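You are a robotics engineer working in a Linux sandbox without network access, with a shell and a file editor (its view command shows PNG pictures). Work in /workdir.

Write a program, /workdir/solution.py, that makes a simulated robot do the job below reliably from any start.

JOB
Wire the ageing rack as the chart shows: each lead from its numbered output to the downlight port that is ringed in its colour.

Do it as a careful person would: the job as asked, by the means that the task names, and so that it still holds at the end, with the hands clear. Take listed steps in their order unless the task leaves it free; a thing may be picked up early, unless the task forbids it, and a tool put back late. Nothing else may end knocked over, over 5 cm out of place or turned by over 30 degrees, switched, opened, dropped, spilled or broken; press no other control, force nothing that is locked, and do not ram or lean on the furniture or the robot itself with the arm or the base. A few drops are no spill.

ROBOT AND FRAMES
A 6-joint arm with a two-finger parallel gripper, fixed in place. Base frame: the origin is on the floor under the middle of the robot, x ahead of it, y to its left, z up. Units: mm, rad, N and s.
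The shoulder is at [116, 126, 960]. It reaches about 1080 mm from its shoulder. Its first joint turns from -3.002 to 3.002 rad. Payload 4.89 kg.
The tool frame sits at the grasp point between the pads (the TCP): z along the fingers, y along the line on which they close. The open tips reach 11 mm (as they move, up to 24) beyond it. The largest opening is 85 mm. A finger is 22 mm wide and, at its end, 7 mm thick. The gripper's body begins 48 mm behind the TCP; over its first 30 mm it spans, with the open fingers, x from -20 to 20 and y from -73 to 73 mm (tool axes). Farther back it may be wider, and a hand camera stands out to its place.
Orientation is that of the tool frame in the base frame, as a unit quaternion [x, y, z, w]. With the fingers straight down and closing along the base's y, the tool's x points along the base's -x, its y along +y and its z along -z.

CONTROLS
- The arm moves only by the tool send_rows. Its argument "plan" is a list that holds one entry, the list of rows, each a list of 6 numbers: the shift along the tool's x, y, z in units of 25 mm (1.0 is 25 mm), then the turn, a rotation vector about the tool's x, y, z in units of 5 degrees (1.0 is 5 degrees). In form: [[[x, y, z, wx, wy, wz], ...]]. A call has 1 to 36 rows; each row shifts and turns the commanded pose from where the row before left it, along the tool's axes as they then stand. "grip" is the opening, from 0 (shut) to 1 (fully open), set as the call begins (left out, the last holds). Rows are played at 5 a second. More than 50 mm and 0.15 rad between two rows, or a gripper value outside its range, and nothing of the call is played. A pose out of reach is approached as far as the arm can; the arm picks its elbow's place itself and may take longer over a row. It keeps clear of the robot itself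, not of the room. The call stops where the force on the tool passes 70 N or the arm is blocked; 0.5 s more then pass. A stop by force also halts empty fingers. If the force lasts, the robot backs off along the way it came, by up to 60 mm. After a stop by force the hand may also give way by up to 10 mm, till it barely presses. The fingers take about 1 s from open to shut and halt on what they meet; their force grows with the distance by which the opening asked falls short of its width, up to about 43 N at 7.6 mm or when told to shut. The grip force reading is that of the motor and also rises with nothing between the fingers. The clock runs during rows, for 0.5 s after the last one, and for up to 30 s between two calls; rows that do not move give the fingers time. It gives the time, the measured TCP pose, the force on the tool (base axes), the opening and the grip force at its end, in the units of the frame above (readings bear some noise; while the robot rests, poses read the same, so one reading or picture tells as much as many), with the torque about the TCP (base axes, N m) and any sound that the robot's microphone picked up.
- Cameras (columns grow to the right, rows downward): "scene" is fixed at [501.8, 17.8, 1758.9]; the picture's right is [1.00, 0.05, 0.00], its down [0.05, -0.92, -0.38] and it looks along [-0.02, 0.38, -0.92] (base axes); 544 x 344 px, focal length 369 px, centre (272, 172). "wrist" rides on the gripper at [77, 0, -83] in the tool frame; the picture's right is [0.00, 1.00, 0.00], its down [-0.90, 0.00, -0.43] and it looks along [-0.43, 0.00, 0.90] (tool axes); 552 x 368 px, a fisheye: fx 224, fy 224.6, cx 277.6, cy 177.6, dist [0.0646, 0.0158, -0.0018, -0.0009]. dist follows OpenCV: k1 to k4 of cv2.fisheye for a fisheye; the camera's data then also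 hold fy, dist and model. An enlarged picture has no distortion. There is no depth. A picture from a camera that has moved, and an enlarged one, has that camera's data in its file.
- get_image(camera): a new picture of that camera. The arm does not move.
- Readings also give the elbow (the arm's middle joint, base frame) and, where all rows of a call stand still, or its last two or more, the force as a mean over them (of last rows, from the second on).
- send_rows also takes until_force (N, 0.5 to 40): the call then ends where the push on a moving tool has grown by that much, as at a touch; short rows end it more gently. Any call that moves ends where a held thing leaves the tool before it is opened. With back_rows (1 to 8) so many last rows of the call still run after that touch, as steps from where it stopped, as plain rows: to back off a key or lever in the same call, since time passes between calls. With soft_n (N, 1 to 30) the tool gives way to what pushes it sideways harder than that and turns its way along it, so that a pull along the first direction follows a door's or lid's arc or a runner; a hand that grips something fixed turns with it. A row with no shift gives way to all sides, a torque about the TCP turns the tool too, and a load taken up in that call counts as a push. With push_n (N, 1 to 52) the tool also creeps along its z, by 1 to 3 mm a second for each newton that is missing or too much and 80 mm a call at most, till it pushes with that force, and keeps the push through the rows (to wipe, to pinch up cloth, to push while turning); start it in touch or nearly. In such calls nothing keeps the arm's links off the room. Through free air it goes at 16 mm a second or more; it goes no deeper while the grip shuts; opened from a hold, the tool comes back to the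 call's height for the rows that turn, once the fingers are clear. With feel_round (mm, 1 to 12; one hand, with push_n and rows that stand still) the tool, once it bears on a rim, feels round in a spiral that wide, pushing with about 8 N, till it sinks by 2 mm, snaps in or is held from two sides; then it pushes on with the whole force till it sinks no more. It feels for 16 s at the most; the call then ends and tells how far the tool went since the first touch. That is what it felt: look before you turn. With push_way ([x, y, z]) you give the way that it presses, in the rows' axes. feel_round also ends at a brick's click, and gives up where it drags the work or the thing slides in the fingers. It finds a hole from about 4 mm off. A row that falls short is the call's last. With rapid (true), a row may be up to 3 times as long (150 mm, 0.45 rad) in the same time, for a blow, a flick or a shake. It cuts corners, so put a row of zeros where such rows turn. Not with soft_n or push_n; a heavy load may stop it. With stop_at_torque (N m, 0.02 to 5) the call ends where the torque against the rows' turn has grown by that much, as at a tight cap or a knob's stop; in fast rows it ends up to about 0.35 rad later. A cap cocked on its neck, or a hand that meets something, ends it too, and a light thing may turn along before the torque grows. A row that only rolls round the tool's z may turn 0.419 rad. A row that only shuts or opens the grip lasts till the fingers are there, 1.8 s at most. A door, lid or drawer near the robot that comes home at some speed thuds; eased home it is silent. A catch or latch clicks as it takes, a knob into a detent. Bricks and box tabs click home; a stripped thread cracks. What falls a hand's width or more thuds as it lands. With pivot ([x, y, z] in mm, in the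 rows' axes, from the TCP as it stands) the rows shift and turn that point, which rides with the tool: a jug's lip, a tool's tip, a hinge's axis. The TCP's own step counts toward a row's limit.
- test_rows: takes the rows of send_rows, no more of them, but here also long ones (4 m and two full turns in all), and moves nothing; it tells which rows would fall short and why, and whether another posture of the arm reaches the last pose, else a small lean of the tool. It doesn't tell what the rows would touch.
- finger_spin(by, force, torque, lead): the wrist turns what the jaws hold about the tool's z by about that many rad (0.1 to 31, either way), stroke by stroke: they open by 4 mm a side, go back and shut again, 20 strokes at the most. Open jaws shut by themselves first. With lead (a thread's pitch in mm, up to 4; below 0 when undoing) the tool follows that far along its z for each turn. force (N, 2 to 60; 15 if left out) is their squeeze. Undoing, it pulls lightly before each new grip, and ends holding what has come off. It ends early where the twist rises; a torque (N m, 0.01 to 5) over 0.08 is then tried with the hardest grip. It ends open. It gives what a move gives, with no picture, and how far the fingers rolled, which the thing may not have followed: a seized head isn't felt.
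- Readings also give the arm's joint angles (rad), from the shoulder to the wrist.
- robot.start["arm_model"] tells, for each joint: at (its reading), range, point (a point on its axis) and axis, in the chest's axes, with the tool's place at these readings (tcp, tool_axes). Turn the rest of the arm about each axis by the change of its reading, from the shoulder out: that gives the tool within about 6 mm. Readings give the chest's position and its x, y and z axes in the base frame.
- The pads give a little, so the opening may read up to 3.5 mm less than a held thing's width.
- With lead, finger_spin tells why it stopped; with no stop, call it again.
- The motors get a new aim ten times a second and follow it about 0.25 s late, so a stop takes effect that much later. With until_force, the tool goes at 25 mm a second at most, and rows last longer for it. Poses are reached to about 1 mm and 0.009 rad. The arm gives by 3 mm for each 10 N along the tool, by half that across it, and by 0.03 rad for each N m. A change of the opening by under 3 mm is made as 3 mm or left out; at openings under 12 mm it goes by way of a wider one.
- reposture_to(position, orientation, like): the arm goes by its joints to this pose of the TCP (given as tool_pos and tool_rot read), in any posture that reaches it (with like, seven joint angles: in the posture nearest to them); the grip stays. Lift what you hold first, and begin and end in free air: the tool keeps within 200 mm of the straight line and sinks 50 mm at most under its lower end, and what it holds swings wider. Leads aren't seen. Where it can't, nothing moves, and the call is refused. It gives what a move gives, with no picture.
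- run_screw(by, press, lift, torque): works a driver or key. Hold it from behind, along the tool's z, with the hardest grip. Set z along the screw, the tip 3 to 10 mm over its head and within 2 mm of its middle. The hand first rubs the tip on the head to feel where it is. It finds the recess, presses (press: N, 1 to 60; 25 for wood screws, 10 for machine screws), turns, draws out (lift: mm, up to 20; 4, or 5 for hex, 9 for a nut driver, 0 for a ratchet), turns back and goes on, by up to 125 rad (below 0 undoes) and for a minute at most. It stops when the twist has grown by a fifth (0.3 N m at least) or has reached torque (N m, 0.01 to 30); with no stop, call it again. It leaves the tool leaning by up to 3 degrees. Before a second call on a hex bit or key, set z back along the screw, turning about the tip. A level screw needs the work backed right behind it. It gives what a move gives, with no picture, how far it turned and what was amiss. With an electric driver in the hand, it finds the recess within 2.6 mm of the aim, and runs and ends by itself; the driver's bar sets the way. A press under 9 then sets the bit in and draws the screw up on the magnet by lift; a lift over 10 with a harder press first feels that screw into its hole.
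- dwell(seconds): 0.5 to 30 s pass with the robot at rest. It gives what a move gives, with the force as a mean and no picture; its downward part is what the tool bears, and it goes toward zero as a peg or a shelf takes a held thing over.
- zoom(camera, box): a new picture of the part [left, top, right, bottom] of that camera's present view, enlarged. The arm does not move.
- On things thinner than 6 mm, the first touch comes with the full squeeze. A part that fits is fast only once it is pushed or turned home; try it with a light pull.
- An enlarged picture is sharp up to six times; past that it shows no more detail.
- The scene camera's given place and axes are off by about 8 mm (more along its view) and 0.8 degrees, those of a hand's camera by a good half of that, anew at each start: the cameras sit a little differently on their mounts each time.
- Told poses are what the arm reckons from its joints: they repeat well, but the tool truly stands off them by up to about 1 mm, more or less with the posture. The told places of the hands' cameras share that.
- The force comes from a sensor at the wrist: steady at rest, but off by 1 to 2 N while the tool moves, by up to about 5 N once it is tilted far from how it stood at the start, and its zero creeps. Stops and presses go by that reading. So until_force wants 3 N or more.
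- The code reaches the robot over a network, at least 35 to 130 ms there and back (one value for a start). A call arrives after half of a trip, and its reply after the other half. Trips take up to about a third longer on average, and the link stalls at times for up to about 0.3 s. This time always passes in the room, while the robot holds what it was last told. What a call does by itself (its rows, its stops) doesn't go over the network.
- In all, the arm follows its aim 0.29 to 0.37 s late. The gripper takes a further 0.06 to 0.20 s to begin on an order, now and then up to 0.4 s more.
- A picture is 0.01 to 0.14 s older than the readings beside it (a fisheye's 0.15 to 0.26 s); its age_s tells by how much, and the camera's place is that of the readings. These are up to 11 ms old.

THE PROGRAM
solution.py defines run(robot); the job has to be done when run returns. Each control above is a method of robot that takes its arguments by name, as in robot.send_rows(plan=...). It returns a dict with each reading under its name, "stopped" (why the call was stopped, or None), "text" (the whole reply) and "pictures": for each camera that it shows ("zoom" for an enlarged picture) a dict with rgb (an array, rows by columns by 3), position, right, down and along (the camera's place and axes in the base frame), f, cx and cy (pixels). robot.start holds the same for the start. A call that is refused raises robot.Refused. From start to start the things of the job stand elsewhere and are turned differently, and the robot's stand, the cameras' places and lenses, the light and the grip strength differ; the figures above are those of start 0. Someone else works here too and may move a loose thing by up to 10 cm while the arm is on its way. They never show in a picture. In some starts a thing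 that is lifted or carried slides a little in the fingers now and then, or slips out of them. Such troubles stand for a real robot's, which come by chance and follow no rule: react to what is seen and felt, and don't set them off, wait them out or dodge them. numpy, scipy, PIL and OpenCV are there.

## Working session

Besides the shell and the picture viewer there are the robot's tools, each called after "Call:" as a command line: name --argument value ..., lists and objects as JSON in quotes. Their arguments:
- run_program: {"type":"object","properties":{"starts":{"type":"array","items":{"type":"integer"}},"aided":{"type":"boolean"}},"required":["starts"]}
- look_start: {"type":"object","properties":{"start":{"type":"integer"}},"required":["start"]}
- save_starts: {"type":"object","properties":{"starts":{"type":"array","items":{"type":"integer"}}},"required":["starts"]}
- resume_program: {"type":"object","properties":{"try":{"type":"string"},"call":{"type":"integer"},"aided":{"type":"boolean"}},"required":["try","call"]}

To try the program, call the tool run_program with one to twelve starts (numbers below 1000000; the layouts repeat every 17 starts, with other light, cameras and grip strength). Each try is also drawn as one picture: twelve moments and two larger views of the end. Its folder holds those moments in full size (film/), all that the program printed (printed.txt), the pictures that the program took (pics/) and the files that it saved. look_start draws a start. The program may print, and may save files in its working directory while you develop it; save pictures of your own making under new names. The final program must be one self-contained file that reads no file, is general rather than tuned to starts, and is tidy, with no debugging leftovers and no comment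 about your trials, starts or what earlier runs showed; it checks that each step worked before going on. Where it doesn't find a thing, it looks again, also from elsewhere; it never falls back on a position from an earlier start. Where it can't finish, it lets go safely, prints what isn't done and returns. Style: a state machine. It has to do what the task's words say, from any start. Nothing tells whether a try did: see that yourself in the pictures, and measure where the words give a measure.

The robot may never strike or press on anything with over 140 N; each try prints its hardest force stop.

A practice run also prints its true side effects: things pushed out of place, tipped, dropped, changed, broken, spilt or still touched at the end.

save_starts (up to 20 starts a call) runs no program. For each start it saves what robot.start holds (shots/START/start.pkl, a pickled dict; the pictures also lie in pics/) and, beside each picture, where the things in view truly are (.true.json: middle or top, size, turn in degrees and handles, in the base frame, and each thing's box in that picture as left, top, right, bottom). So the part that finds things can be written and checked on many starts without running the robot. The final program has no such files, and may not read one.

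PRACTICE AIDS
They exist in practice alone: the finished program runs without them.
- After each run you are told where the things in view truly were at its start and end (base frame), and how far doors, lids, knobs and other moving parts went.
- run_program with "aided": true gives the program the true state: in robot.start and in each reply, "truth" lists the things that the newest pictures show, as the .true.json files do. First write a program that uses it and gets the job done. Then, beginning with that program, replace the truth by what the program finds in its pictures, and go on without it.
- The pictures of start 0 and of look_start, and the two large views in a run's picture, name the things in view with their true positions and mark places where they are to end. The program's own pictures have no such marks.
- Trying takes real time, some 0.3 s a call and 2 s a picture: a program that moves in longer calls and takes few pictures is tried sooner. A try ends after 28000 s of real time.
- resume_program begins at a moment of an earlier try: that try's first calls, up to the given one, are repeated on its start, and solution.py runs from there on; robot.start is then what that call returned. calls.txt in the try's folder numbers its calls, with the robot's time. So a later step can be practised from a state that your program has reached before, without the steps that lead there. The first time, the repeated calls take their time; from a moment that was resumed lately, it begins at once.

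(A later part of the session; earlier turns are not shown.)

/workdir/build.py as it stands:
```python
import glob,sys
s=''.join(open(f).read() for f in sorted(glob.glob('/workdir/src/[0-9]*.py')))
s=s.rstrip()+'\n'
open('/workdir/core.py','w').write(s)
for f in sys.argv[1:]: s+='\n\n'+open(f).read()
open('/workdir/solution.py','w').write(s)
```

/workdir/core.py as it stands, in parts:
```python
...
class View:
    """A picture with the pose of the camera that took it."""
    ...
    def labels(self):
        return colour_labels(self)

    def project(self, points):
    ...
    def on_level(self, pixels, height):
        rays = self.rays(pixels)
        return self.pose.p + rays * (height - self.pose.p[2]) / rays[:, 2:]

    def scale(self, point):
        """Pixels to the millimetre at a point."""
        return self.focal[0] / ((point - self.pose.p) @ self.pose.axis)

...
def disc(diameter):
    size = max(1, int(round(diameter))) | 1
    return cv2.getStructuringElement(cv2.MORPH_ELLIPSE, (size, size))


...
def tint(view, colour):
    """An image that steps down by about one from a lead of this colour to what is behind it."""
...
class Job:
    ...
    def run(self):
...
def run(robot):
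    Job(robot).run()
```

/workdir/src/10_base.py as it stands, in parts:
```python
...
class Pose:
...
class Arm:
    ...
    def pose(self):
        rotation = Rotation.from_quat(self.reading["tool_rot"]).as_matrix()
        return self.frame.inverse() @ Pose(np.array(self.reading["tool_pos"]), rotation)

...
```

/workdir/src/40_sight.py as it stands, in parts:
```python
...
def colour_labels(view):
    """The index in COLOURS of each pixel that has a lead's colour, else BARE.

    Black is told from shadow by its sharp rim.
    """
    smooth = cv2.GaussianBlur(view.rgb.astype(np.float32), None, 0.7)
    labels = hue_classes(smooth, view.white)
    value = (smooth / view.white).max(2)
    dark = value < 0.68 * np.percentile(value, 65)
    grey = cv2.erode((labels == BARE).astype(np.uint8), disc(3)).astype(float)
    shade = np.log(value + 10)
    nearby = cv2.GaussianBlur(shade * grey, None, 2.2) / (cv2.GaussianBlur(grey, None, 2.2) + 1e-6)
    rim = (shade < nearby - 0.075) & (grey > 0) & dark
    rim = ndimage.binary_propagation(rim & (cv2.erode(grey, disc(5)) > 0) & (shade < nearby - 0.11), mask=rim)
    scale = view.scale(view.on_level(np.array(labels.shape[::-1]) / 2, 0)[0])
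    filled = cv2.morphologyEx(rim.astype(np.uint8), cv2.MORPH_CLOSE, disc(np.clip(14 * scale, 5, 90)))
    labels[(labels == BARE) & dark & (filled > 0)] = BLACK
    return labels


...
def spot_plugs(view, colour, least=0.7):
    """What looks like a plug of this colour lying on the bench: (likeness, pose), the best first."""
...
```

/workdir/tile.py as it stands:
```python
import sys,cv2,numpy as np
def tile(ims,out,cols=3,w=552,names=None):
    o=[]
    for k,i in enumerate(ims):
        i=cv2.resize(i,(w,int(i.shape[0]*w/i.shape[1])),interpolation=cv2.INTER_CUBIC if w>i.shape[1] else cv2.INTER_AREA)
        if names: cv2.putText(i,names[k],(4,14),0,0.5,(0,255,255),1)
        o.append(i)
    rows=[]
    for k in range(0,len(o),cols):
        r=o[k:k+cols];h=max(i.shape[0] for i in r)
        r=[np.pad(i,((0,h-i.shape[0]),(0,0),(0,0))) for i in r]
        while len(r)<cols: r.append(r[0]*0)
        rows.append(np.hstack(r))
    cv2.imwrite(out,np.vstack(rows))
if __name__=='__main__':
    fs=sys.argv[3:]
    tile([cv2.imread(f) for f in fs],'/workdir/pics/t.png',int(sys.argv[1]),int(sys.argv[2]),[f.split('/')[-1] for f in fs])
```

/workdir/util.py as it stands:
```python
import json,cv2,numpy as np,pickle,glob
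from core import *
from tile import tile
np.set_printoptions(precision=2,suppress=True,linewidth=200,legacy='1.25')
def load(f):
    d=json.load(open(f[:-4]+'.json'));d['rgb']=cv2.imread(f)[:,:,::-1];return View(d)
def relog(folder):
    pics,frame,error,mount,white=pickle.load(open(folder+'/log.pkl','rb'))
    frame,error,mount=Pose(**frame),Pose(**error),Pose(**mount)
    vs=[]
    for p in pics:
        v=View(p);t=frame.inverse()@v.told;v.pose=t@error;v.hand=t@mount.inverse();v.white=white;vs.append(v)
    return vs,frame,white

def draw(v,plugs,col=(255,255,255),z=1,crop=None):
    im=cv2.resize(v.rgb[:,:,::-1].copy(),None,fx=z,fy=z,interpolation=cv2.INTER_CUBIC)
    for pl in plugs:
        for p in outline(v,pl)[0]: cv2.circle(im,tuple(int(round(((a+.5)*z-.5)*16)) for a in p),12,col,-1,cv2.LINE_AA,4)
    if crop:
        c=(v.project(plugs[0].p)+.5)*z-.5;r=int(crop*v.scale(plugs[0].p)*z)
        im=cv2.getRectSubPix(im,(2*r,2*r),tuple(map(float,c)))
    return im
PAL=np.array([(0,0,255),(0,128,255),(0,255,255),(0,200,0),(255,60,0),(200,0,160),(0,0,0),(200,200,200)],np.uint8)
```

```bash
cd /workdir; head -110 runs/008_start1/log.txt | cut -c1-190
```

```text
find_rack n=0 t=0
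calibrate n=3 t=3
read_chart n=13 t=19
survey n=15 t=22
choose n=21 t=31
locate n=21 t=31 black 
!!! locate Trouble('the plug is not where it was') n= 23 w 85.3
recover n=23 t=38 black 
survey n=24 t=40
choose n=31 t=49
locate n=31 t=49 blue 
   fit [33, 35] [-73.5 -33.    4.3] h15 p-0.9 [1.0, 0.93] moved [ 0.1 -0.   0.5] [ 0.2  1.5 -0.3] err [-0.6 -0.7 -1.2] 90
shift n=35 t=58 blue 
survey n=44 t=73
choose n=51 t=83
locate n=51 t=83 black 
!!! locate Trouble('the plug is not where it was') n= 53 w 84.7
recover n=53 t=90 black 
survey n=54 t=93
choose n=61 t=102
locate n=61 t=102 blue 
   fit [63, 65] [-86.8  16.8   5.1] h16 p-1.0 [0.96, 0.99] moved [0.4 0.1 0.4] [-0.4  2.8  0.4] err [ 0.2  0.7 -1.5] 90
pick n=65 t=110 blue 
   fit [63, 65, 68] [-86.6  16.8   5.3] h16 p-0.0 [0.88, 1.0, 1.0] moved [-0.2 -0.1  0.1] [-0.3 -1.   1.4] err [ 0.4  0.8 -1.6] 90
   fit [73] [-86.3  17.   95.5] h16 p-0.6 [0.92] moved [0.  0.2 0.5] [-0.1  0.5 -1. ] err [ 0.6  0.6 -2. ] 90
   hold [ 1.2  0.  25.1] 51.1 w 11.9
carry_first n=73 t=122 blue 
   fit [78] [-65.  245.4 102.6] h94 p-89.6 [0.88] moved [0.1 0.2 0.1] [ 0.1 -0.2  0.2] err [-1.4 -0.6 -0.3] 1
   hold [ 1.2  0.  25.2] 51.3 w 11.9
   place [-160.7   53.5    0. ] heading 180
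insert n=78 t=138 blue 9
      # 80 stopped in row 9: the force on the tool changed by as much as was asked; the commanded pose now lies on the row's line, as far along as the tool got []
      d 1.8 [-0.6  2.7  1.2] [-9.1 -0.1] 11.9
      d 1.8 [-0.6  2.7  1.2] [-9.1 -0.1] 11.9
      d 0.6 [-0.3  2.8  2.4] [-0.2  0.4] 11.9
      d 1.6 [-0.7  3.   4.8] [-0.3  0.2] 11.9
      d 2.1 [-0.2  2.5  7.7] [-0.   0.3] 11.9
      d 3.4 [-1.   2.7 10. ] [ 0.5 -0.2] 11.9
      d 4.1 [-1.3  2.1 13.4] [ 0.6 -0. ] 11.9
      d 4.8 [-1.8  2.2 16.6] [ 0.5 -0.1] 11.9
      d 5.6 [-2.1  1.9 19.5] [0.6 0.2] 11.9
      # 90 None ['heard: snap']
      d 9.6 [-2.   1.9 17.8] [0.5 0. ] 11.9
      d 9.6 [-2.3  1.8 22.5] [0.7 0.1] 11.9
release n=93 t=160 blue 
survey n=95 t=164
choose n=102 t=177
locate n=102 t=177 blue 
   fit [104, 106] [-123.2   45.6    6.3] h-135 p-0.8 [1.0, 0.99] moved [0.5 0.1 0.6] [ -0.3   2.5 -14.3] err [1.3 0.5 0.6] 90
pick n=106 t=186 blue 
   fit [104, 106, 109] [-123.2   45.5    6.3] h-135 p-0.1 [1.0, 1.0, 0.99] moved [-0.  -0.   0.1] [ 0.1 -0.6  0.2] err [1.3 0.6 0.5] 90
   fit [114] [-123.2   44.8   96.3] h-129 p-1.5 [0.85] moved [-0.   0.2  0.7] [-0.2  1.3 -1.1] err [ 1.4 -0.3 -0. ] 90
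   hold [-0.2  0.  24.6] 56.6 w 12.5
carry_second n=114 t=200 blue 
   fit [116] [-110.7   71.5  277.3] h-57 p-89.9 [0.82] moved [0.2 0.1 0.3] [-0.  -0.2 -0.9] err [ 0.4 -0.5  0.4] 2
   hold [-0.4  0.  24.9] 56.8 w 11.9
insert n=117 t=210 blue 1
      # 119 stopped in row 7: the force on the tool changed by as much as was asked; the commanded pose now lies on the row's line, as far along as the tool got []
      d 1.0 [-0.9  3.   1.7] [-8.7 -0.3] 11.9
      d 1.0 [-0.9  3.   1.7] [-8.7 -0.3] 11.9
      d 0.3 [-1.1  3.   2.4] [-0.2 -0. ] 11.9
      d 1.1 [-1.3  3.   4.8] [0.1 0.4] 11.9
      d 1.9 [-0.6  2.2  9.2] [0.4 0. ] 11.9
      d 3.4 [ 0.5  1.7 11.6] [ 0.8 -0.5] 11.9
      d 4.1 [ 0.8  2.  15.8] [ 1.  -0.6] 11.9
      d 4.5 [ 0.6  1.8 17.9] [ 1.  -0.6] 11.9
      d 5.3 [ 0.2  1.8 21.7] [ 0.7 -0.7] 11.9
      # 129 None ['heard: snap']
      d 9.6 [-1.   2.2 19. ] [ 0.7 -0.4] 11.9
      d 9.8 [-0.8  3.6 24.5] [ 0.9 -0.3] 11.9
release n=132 t=232 blue 
survey n=134 t=236
choose n=141 t=248
locate n=141 t=248 orange 
   fit [143, 145] [-139.7  -74.8    4.7] h13 p-1.1 [0.99, 0.92] moved [-0.1 -0.1  0.5] [ 0.4  1.7 -1.1]
pick n=145 t=257 orange 
   fit [143, 145, 148] [-139.5  -74.9    5. ] h14 p1.2 [0.97, 0.99, 0.9] moved [-0.3 -0.1  0.2] [-0.3 -2.3  3.4]
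   fit [153] [-139.8  -74.6   95.2] h14 p-0.5 [0.92] moved [-0.5  0.2  0.7] [-0.2  1.8 -1.6]
   hold [ 1.   0.  25.4] 50.2 w 11.9
carry_first n=153 t=268 orange 
   fit [158] [ -64.  -244.8  102.2] h-8 p-89.7 [0.88] moved [0.3 0.2 0.3] [-0.1  0.2 -1.1]
   hold [ 1.   0.  25.8] 50.0 w 11.9
   place [-159.1  -85.9    0. ] heading 180
insert n=158 t=284 orange 12
      # 160 stopped in row 9: the force on the tool changed by as much as was asked; the commanded pose now lies on the row's line, as far along as the tool got []
      d 1.6 [-1.   2.4  0.9] [-9.6  0.4] 11.9
      d 1.6 [-1.   2.4  0.9] [-9.6  0.4] 11.9
      d 0.8 [-0.8  2.8  1.9] [-0.6  0.1] 11.9
      d 1.5 [-0.7  2.8  5.3] [-0.6 -0.2] 11.9
      d 3.4 [0.7 2.1 6.8] [-0.1 -0.6] 11.9
      d 4.4 [-0.4  2.9 10. ] [ 0.  -0.5] 11.9
      d 5.3 [-0.6  2.9 12.9] [ 0.4 -0.6] 11.9
      # 168 None ['heard: snap']
      d 8.3 [-0.4  2.7 12.2] [-0.2 -0.7] 11.9
      d 9.3 [ 1.   2.1 14.9] [ 0.1 -0.9] 11.9
      d 9.3 [-0.9  3.5 19. ] [ 0.1 -0.8] 11.9
release n=172 t=305 orange 
survey n=174 t=309
choose n=181 t=322
locate n=181 t=322 orange 
   fit [183, 185] [-113.5  -82.3    8.3] h147 p-9.9 [1.0, 0.99] moved [ 0.3 -0.1 -0.1] [ 0.1  1.1 -7. ]
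pick n=185 t=331 orange 
   fit [183, 185, 188] [-113.5  -82.4    8.2] h147 p-10.5 [1.0, 0.99, 0.97] moved [ 0.1  0.1 -0. ] [ 0.1  0.5 -0.4]
   fit [193] [-113.8  -82.    97.6] h147 p-9.2 [0.89] moved [0.6 0.2 0.2] [-0.1 -1.2 -1. ]
   hold [ 1.1  0.  24.9] 53.4 w 11.9
carry_second n=193 t=345 orange 
   fit [195] [-110.3 -108.5  278.3] h113 p-89.8 [0.83] moved [ 0.2  0.2 -0. ] [-0.1 -0.1 -1. ]
   hold [ 1.3  0.  25.1] 53.5 w 11.9
insert n=196 t=355 orange 6
      # 198 stopped in row 9: the force on the tool changed by as much as was asked; the commanded pose now lies on the row's line, as far along as the tool got []
```

```bash
cd /workdir && cat >> util.py <<'EOF'
def unpk(f):
    o=[]
    with open(f,'rb') as h:
        while True:
            try: o.append(pickle.load(h))
            except EOFError: return o
def views(run):
    o={}
    for d in unpk(f'/workdir/runs/{run}/views.pkl'):
        L=dict(d['lens']);L['rgb']=cv2.imread(f'/workdir/runs/{run}/v%04d.png'%d['n'])[:,:,::-1]
        v=View(L);v.pose=Pose(**d['pose']);v.hand=Pose(**d['hand']);v.white=d['white'];v.d=d;v.n=d['n']
        v.held=d['held'] and Pose(**d['held']);v.plug=d['plug'] and Pose(**d['plug']);v.colour=d['colour'];v.state=d['state'];o[d['n']]=v
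    return o
EOF
cat > show.py <<'EOF'
import sys,cv2
from tile import tile
ims=[];names=[];run=None
for a in sys.argv[3:]:
    if 'start' in a: run=a;continue
    ims.append(cv2.imread(f'/workdir/runs/{run}/v%04d.png'%int(a)));names.append(run[4:]+' '+a)
tile(ims,'/workdir/pics/t.png',int(sys.argv[1]),int(sys.argv[2]),names)
EOF
ls runs/008_start1 | head -20; du -sh runs/008_start1; for s in 1 4 8; do echo == $s; grep -B3 '!!!' runs/008_start$s/log.txt | grep -E '!!!|^locate|^pick|hold|fit' | cut -c1-120 | head -32; done
```

```text
calls.txt
film
film.png
log.txt
pics
printed.txt
solution.py
states.pkl
v0003.png
v0005.png
v0007.png
v0009.png
v0011.png
v0013.png
v0015.png
v0017.png
v0019.png
v0021.png
v0023.png
v0027.png
185M	runs/008_start1
== 1
locate n=21 t=31 black 
!!! locate Trouble('the plug is not where it was') n= 23 w 85.3
locate n=51 t=83 black 
!!! locate Trouble('the plug is not where it was') n= 53 w 84.7
locate n=220 t=392 black 
!!! locate Trouble('the plug is not where it was') n= 222 w 85.3
locate n=230 t=410 black 
!!! locate Trouble('the plug is not where it was') n= 232 w 85.3
locate n=660 t=1169 black 
   fit [662, 664] [-111.3 -223.9    5.2] h-1 p2.5 [0.34, 0.34] moved [0.  0.  1.5] [-2.2  2.3  0.5] err [ 0.8  0.3 12.8]
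!!! locate Trouble("the plug's outline was not made out") n= 664 w 85.3
locate n=672 t=1188 black 
!!! locate Trouble('the plug is not where it was') n= 674 w 84.7
locate n=682 t=1204 black 
!!! locate Trouble('the plug is not where it was') n= 686 w 85.3
locate n=694 t=1222 black 
!!! locate Trouble('the plug is not where it was') n= 698 w 85.3
locate n=706 t=1240 black 
!!! locate Trouble('the plug is not where it was') n= 708 w 85.3
locate n=716 t=1257 black 
!!! locate Trouble('the plug is not where it was') n= 720 w 84.7
locate n=728 t=1275 black 
!!! locate Trouble('the plug is not where it was') n= 732 w 85.3
   fit [793] [-112.8  -44.8  100. ] h-170 p-26.7 [0.63] moved [0.6 0.5 0.5] [-0.2  1.2 -3.7] err [-1.  -0.2 -0.9] 64
   hold [-0.3  0.  23.6] 57.2 w 13.3
!!! carry_second Trouble('the plug sits badly in the fingers') n= 793 w 13.3
   fit [816] [-112.   -46.9  101.5] h-170 p-30.1 [0.72] moved [-0.3  0.4  0.4] [-0.   3.4 -0.5] err [ 0.9 -0.8 -0.3] 63
   hold [-1.   0.  23.9] 54.6 w 12.8
!!! carry_second Trouble('the plug sits badly in the fingers') n= 816 w 12.8
== 4
locate n=101 t=179 black 
!!! locate Trouble('the plug is not where it was') n= 103 w 85.1
locate n=111 t=197 black 
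!!! locate Trouble('the plug is not where it was') n= 113 w 84.8
locate n=121 t=214 black 
!!! locate Trouble('the plug is not where it was') n= 123 w 84.8
   fit [354, 356] [-171.7  -39.1    5.6] h179 p-1.0 [1.0, 1.0] moved [0.4 0.1 0.5] [-0.   3.6 -9.3] err [ 0.1 -0.5 -0. ]
pick n=356 t=634 green 
   fit [354, 356, 359] [-171.8  -39.2    6.1] h180 p0.9 [1.0, 0.93, 0.89] moved [-0.5  0.1  0.1] [ 0.1 -1.9 -1.7] err [ 
!!! pick Trouble('the plug is not where it was') n= 359 w 19.5
locate n=485 t=871 black 
!!! locate Trouble('the plug is not where it was') n= 487 w 85.1
   fit [549] [-132.7  210.4   96.2] h-142 p-0.6 [0.84] moved [-0.1 -0.1  0.5] [ 0.1  1.8 -2.6] err [ 0.7 -0.7 -1.2] 90
   hold [-0.5 -0.  25.1] 59.5 w 11.9
!!! carry_second Trouble('the plug sits badly in the fingers') n= 549 w 11.9
pick n=604 t=1077 red 
   fit [602, 604, 607] [-110.1  256.1    7.1] h-142 p0.9 [0.95, 0.59, 0.94] moved [-0.9  0.4  0.1] [-0.3 -1.8 -7.2] err 
!!! pick Trouble('the plug is not where it was') n= 607 w 20.1
   fit [626] [-110.2  255.8   96.6] h-136 p-2.2 [0.71] moved [0.2 0.2 0.6] [-0.1  2.  -0.4] err [ 1.1 -0.3 -0.3] 90
   hold [-0.8  0.  23.9] 58.8 w 11.9
!!! carry_second Trouble('the plug sits badly in the fingers') n= 626 w 11.9
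   fit [649] [-110.6  253.5   96.3] h-135 p-2.0 [0.79] moved [ 0.5 -0.1  0.4] [-0.   2.   0.6] err [ 1.7 -0.7 -0.2] 90
   hold [-0.2 -0.  24.5] 58.9 w 11.9
!!! carry_second Trouble('the plug sits badly in the fingers') n= 649 w 11.9
   fit [672] [-110.2  252.9   96.6] h-136 p-1.5 [0.74] moved [ 0.5 -0.   0.2] [-0.1  1.9  1.3] err [ 1.1 -0.5 -1.4] 90
   hold [-0.7 -0.  25.4] 59.5 w 11.9
!!! carry_second Trouble('the plug sits badly in the fingers') n= 672 w 11.9
   fit [695] [-109.3  251.9   97.1] h-135 p-2.1 [0.77] moved [-0.7 -0.1  0.6] [-0.1  1.   0.9] err [ 0.6 -0.7 -0.5] 90
   hold [-0.8 -0.  24.1] 59.9 w 11.9
!!! carry_second Trouble('the plug sits badly in the fingers') n= 695 w 11.9
   fit [718] [-108.9  249.8   95.7] h-134 p-1.7 [0.82] moved [ 0.1 -0.   0.3] [-0.   1.9  0.7] err [ 1.2 -0.5 -1.6] 90
   hold [-0.5 -0.  24.4] 59.5 w 11.9
== 8
locate n=21 t=32 black 
!!! locate Trouble('the plug is not where it was') n= 23 w 85.1
locate n=111 t=190 black 
!!! locate Trouble('the plug is not where it was') n= 113 w 84.8
   fit [222, 224] [-134.5 -151.9    5.9] h-30 p-0.3 [1.0, 1.0] moved [ 0.2 -0.   0.3] [-0.1  2.  -0.8]
pick n=224 t=387 orange 
   fit [222, 224, 227] [-134.5 -151.9    5.9] h-30 p-0.0 [0.95, 1.0, 0.19] moved [ 0. -0.  0.] [-0.4 -0.3  0.4]
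!!! pick Trouble('the plug is not where it was') n= 227 w 19.5
locate n=235 t=403 black 
!!! locate Trouble('the plug is not where it was') n= 237 w 85.1
   fit [399] [-118.9   88.2  100.9] h-152 p-25.6 [0.92] moved [-0.1  0.1  0.6] [-0.   2.4 -3.6] err [ 0.4  0.2 -0.1] 66
   hold [ 0.1  0.  24.3] 49.6 w 12.2
!!! carry_second Trouble('the plug sits badly in the fingers') n= 399 w 12.2
   fit [422] [-120.3   88.4  102.8] h-156 p-29.3 [0.96] moved [-0.6  0.2  0.6] [ 0.1  1.7 -0.3] err [ 0.1 -0.6  0.3] 62
   hold [ 0.2  0.  23.9] 50.4 w 12.2
!!! carry_second Trouble('the plug sits badly in the fingers') n= 422 w 12.2
   fit [444] [-121.    88.6  102.1] h-161 p-30.6 [0.9] moved [-0.5  0.2  0.6] [-0.1  0.8 -3.1] err [ 0.6 -0.1  0. ] 61
   hold [ 0.4  0.  24.4] 51.1 w 12.2
!!! carry_second Trouble('the plug sits badly in the fingers') n= 444 w 12.2
   fit [466] [-120.4   89.4  103.1] h-164 p-31.0 [0.88] moved [-0.9  0.2  0.6] [-0.   2.1 -1.9] err [ 0.7  0.  -0. ] 60
   hold [-0.1  0.  24.1] 49.5 w 12.2
!!! carry_second Trouble('the plug sits badly in the fingers') n= 466 w 12.2
   fit [488] [-119.5   90.4  103.1] h-168 p-31.7 [0.9] moved [-0.7  0.1  0.5] [0.  1.5 0.4] err [0.5 0.2 0.1] 60
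   hold [ 0.1  0.  24.4] 50.8 w 12.2
!!! carry_second Trouble('the plug sits badly in the fingers') n= 488 w 12.2
   fit [510] [-119.1   90.6  103.4] h-170 p-31.8 [0.94] moved [-0.9  0.1  0.6] [-0.1  2.1 -1.4] err [ 1.  -0.2 -0. ] 60
   hold [ 0.   0.  23.6] 49.7 w 12.2
!!! carry_second Trouble('the plug sits badly in the fingers') n= 510 w 12.2
   fit [532] [-119.2   91.2  102.7] h-169 p-31.7 [0.92] moved [-1.1  0.2  0.5] [ 0.   0.5 -1.4] err [ 0.8 -0.2 -1.1] 60
   hold [-0.7  0.  23.9] 51.8 w 12.2
!!! carry_second Trouble('the plug sits badly in the fingers') n= 532 w 12.2
   fit [554] [-118.5   92.   102.2] h-168 p-32.4 [0.88] moved [-1.6  0.1  0.4] [0.  0.8 0.3] err [ 0.4 -0.1 -1.3] 59
```

View /workdir/runs/008_start1/film.png

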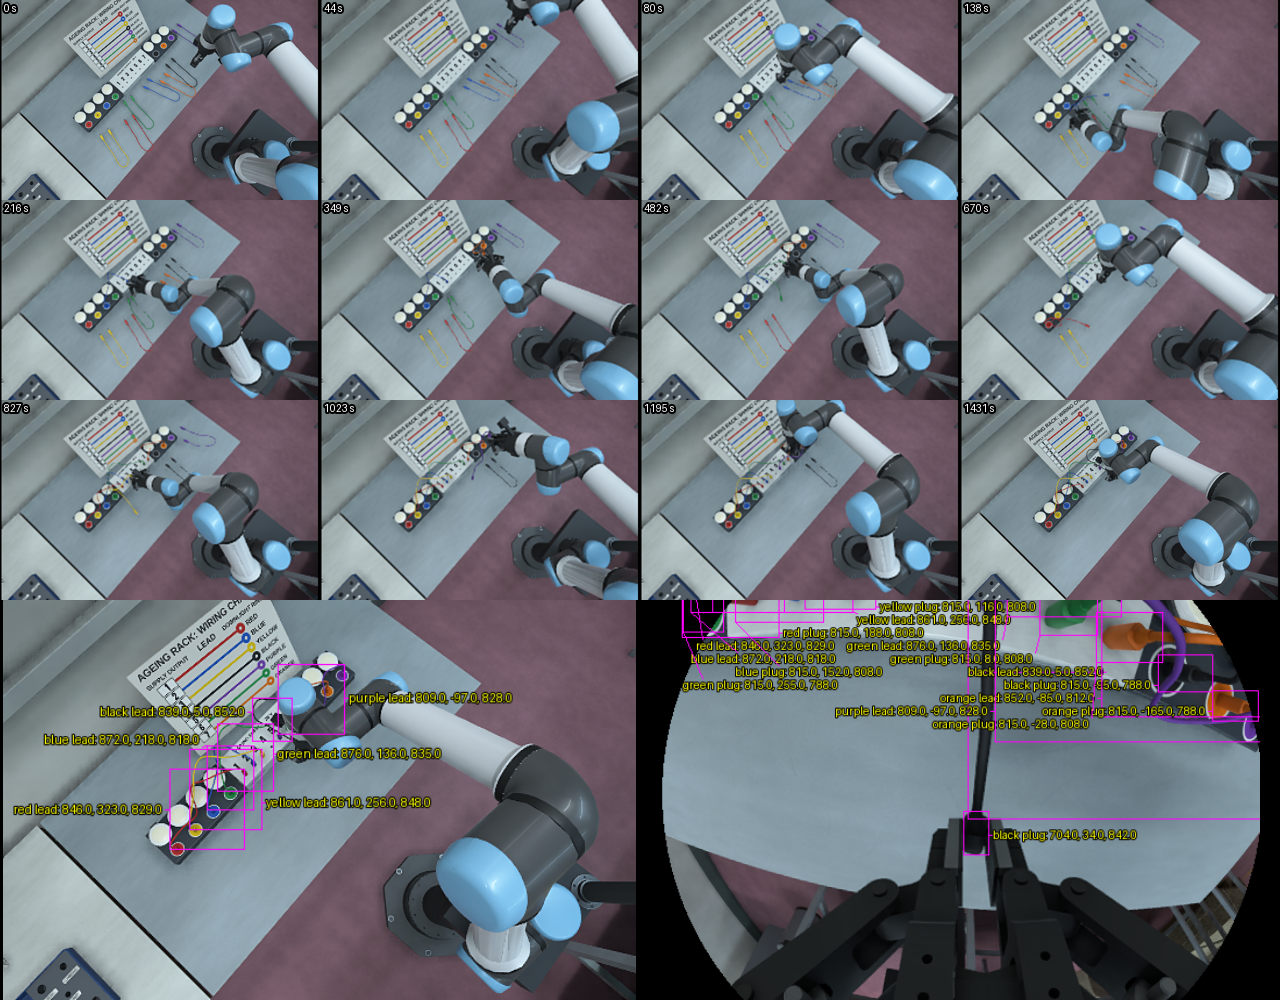

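```bash
cd /workdir && df -h . | tail -1; cat > t2.py <<'EOF'
from util import *
ims=[]
V=views('008_start1');W=views('008_start4');X=views('008_start8')
for v in (V[23],V[662],W[103],X[23]):
    ims+=[v.rgb[:,:,::-1].copy(),PAL[v.labels]]
ims+=[X[227].rgb[:,:,::-1].copy()]+[v.rgb[:,:,::-1].copy() for v in V.values() if v.colour==6 and v.state in('pick','carry_first')][:3]
tile(ims,'pics/t.png',4,300)
EOF
python t2.py; grep -A1 -h '^insert' runs/008*/log.txt | grep -c insert; grep -h -A2 '^insert' runs/008*/log.txt | grep ' d ' | awk '{printf "%s ",$2}'; grep -h -B1 snap runs/008*/log.txt | grep ' d ' | tr -d '[]' | awk '{printf "%s/%s ",$2,$5}'; grep -h heard runs/008*/log.txt | grep -v snap; grep -c '^shift' runs/008*/log.txt
```

```text
/dev/vda        252G  2.1G   80G   3% /
29
1.8 1.0 1.6 1.1 1.5 1.3 0.7 1.7 1.8 1.4 1.7 1.3 -1.2 0.2 1.5 0.7 2.1 0.7 1.2 0.1 0.6 1.0 1.9 0.6 1.2 1.4 1.4 0.3 1.5 5.6/19.5 5.3/21.7 5.3/12.9 5.7/14.5 5.2/12.8 7.6/15.1 5.3/19.5 7.7/16.7 5.3/21.9 5.9/23.7 5.1/18.1 6.8/8.9 5.5/19.9 5.3/13.1 5.2/18.2 5.5/20.4 4.9/9.6 5.3/9.8 7.6/11.4 5.4/9.7 5.6/19.6 7.0/11.7 5.3/20.3 7.2/14.5 5.3/10.6 5.3/12.1 5.2/20. 7.6/12.9 5.6/20.8 runs/008_start1/log.txt:6
runs/008_start4/log.txt:7
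runs/008_start8/log.txt:2
```

View /workdir/pics/t.png

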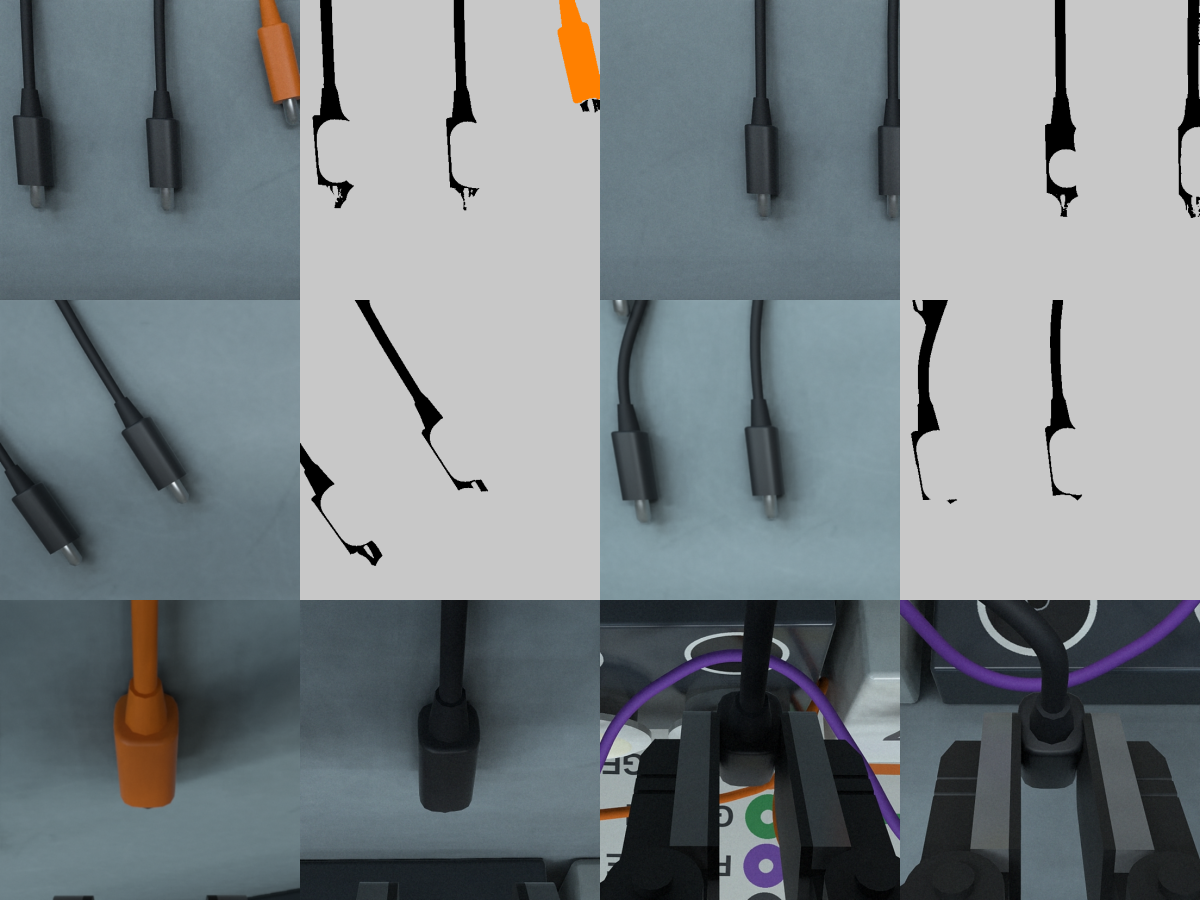

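```bash
cd /workdir && cat > t2.py <<'EOF'
from util import *
X=views('008_start8');v=X[227]
t=tint(v,1);c=v.project(v.plug.p).astype(int);print(t[c[1],c[0]-80:c[0]+80:8], cv2.cvtColor((v.rgb/v.white).astype(np.float32),cv2.COLOR_RGB2HSV)[c[1],c[0]],v.white)
ims=[draw(v,[v.plug])]
for r in ('008_start1','008_start4','008_start8'):
    V=views(r);s=[v for v in V.values() if v.state=='survey']
    ims+=[v.rgb[:,:,::-1].copy() for v in sorted(s[-3:],key=lambda v:v.pose.p[1])][(r[-1]=='8'):]
tile(ims[1:]+ims[:1],'pics/t.png',3,420)
EOF
python t2.py
```

```text
[0.   0.   0.94 1.   1.   1.   1.   1.   1.   1.   1.   1.   1.   1.   1.   0.99 0.3  0.   0.   0.  ] [ 22.27   0.82 131.97] [0.93 1.03 1.04]
```

View /workdir/pics/t.png

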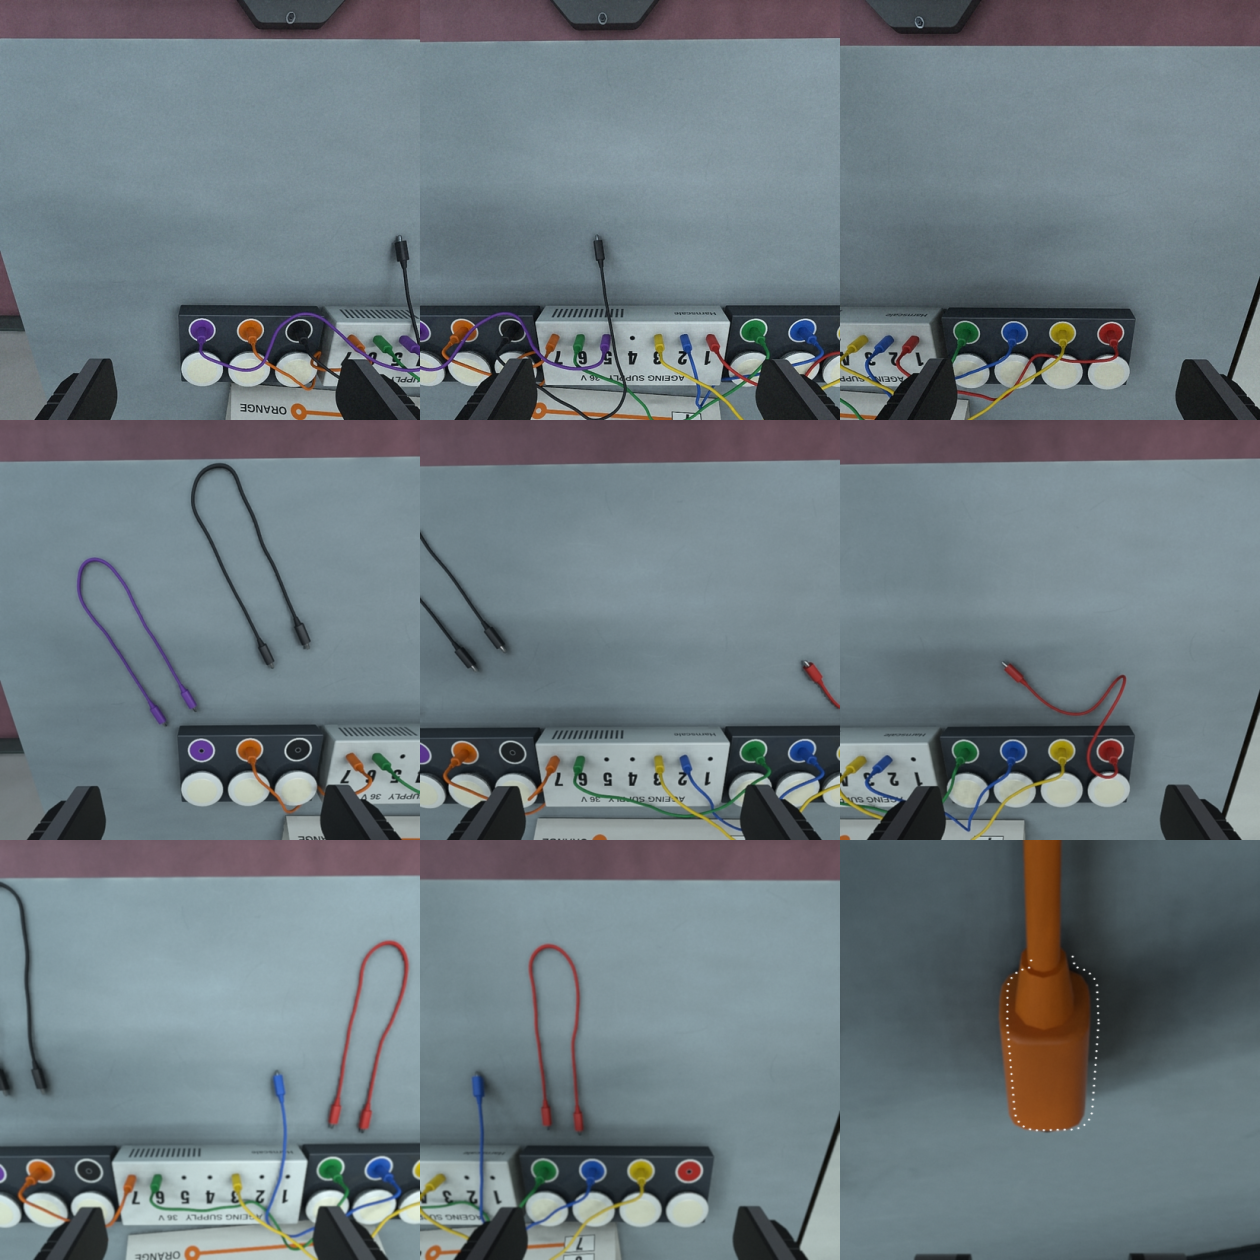

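```bash
cd /workdir && python - <<'EOF'
s=open('/workdir/src/40_sight.py').read()
s=s.replace('''    nearby = cv2.GaussianBlur(shade * grey, None, 2.2) / (cv2.GaussianBlur(grey, None, 2.2) + 1e-6)
''','''    scale = np.clip(view.scale(view.on_level(np.array(labels.shape[::-1]) / 2, 0)[0]), 0.8, 6)
    blur = 2.2 * scale ** 0.65
    nearby = cv2.GaussianBlur(shade * grey, None, blur) / (cv2.GaussianBlur(grey, None, blur) + 1e-6)
''').replace('''    scale = view.scale(view.on_level(np.array(labels.shape[::-1]) / 2, 0)[0])
''','').replace("disc(np.clip(14 * scale, 5, 90))","disc(16 * scale)").replace("cv2.erode(grey, disc(5))","cv2.erode(grey, disc(2 * blur))")
open('/workdir/src/40_sight.py','w').write(s)
EOF
python build.py dbg.py; cat > t2.py <<'EOF'
from util import *
import time
ims=[]
for r in ('008_start1','008_start4','008_start8'):
    V=views(r);t=time.time()
    L=[v for v in V.values() if v.state=='locate' and v.colour==6]
    print([[round(l,2) for l,p in spot_plugs(v,6,0.6) if np.linalg.norm(p.p-v.plug.p)<30] for v in L],(time.time()-t)/len(L))
    O=sorted([v for v in V.values() if v.state=='locate' and v.colour!=6],key=lambda v:-(v.labels[150:400,150:400]==6).sum())
    for v in (L[0],O[0],O[2]): ims+=[v.rgb[:,:,::-1].copy(),PAL[v.labels]]
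tile(ims,'pics/t.png',6,210)
EOF
python t2.py
```

```text
[[1.0], [0.97], [1.0], [0.97], [0.94], [0.97], [0.95], [0.97], [0.94], [1.0], [0.93], [0.97], [0.97], [0.92], [0.97], [0.92], [1.0], [0.91], [0.97], [1.0], [1.0], [1.0]] 0.1701045578176325
[[0.94], [0.94], [0.93], [0.93]] 0.17851614952087402
[[0.95], [0.95], [0.95]] 0.17358740170796713
```

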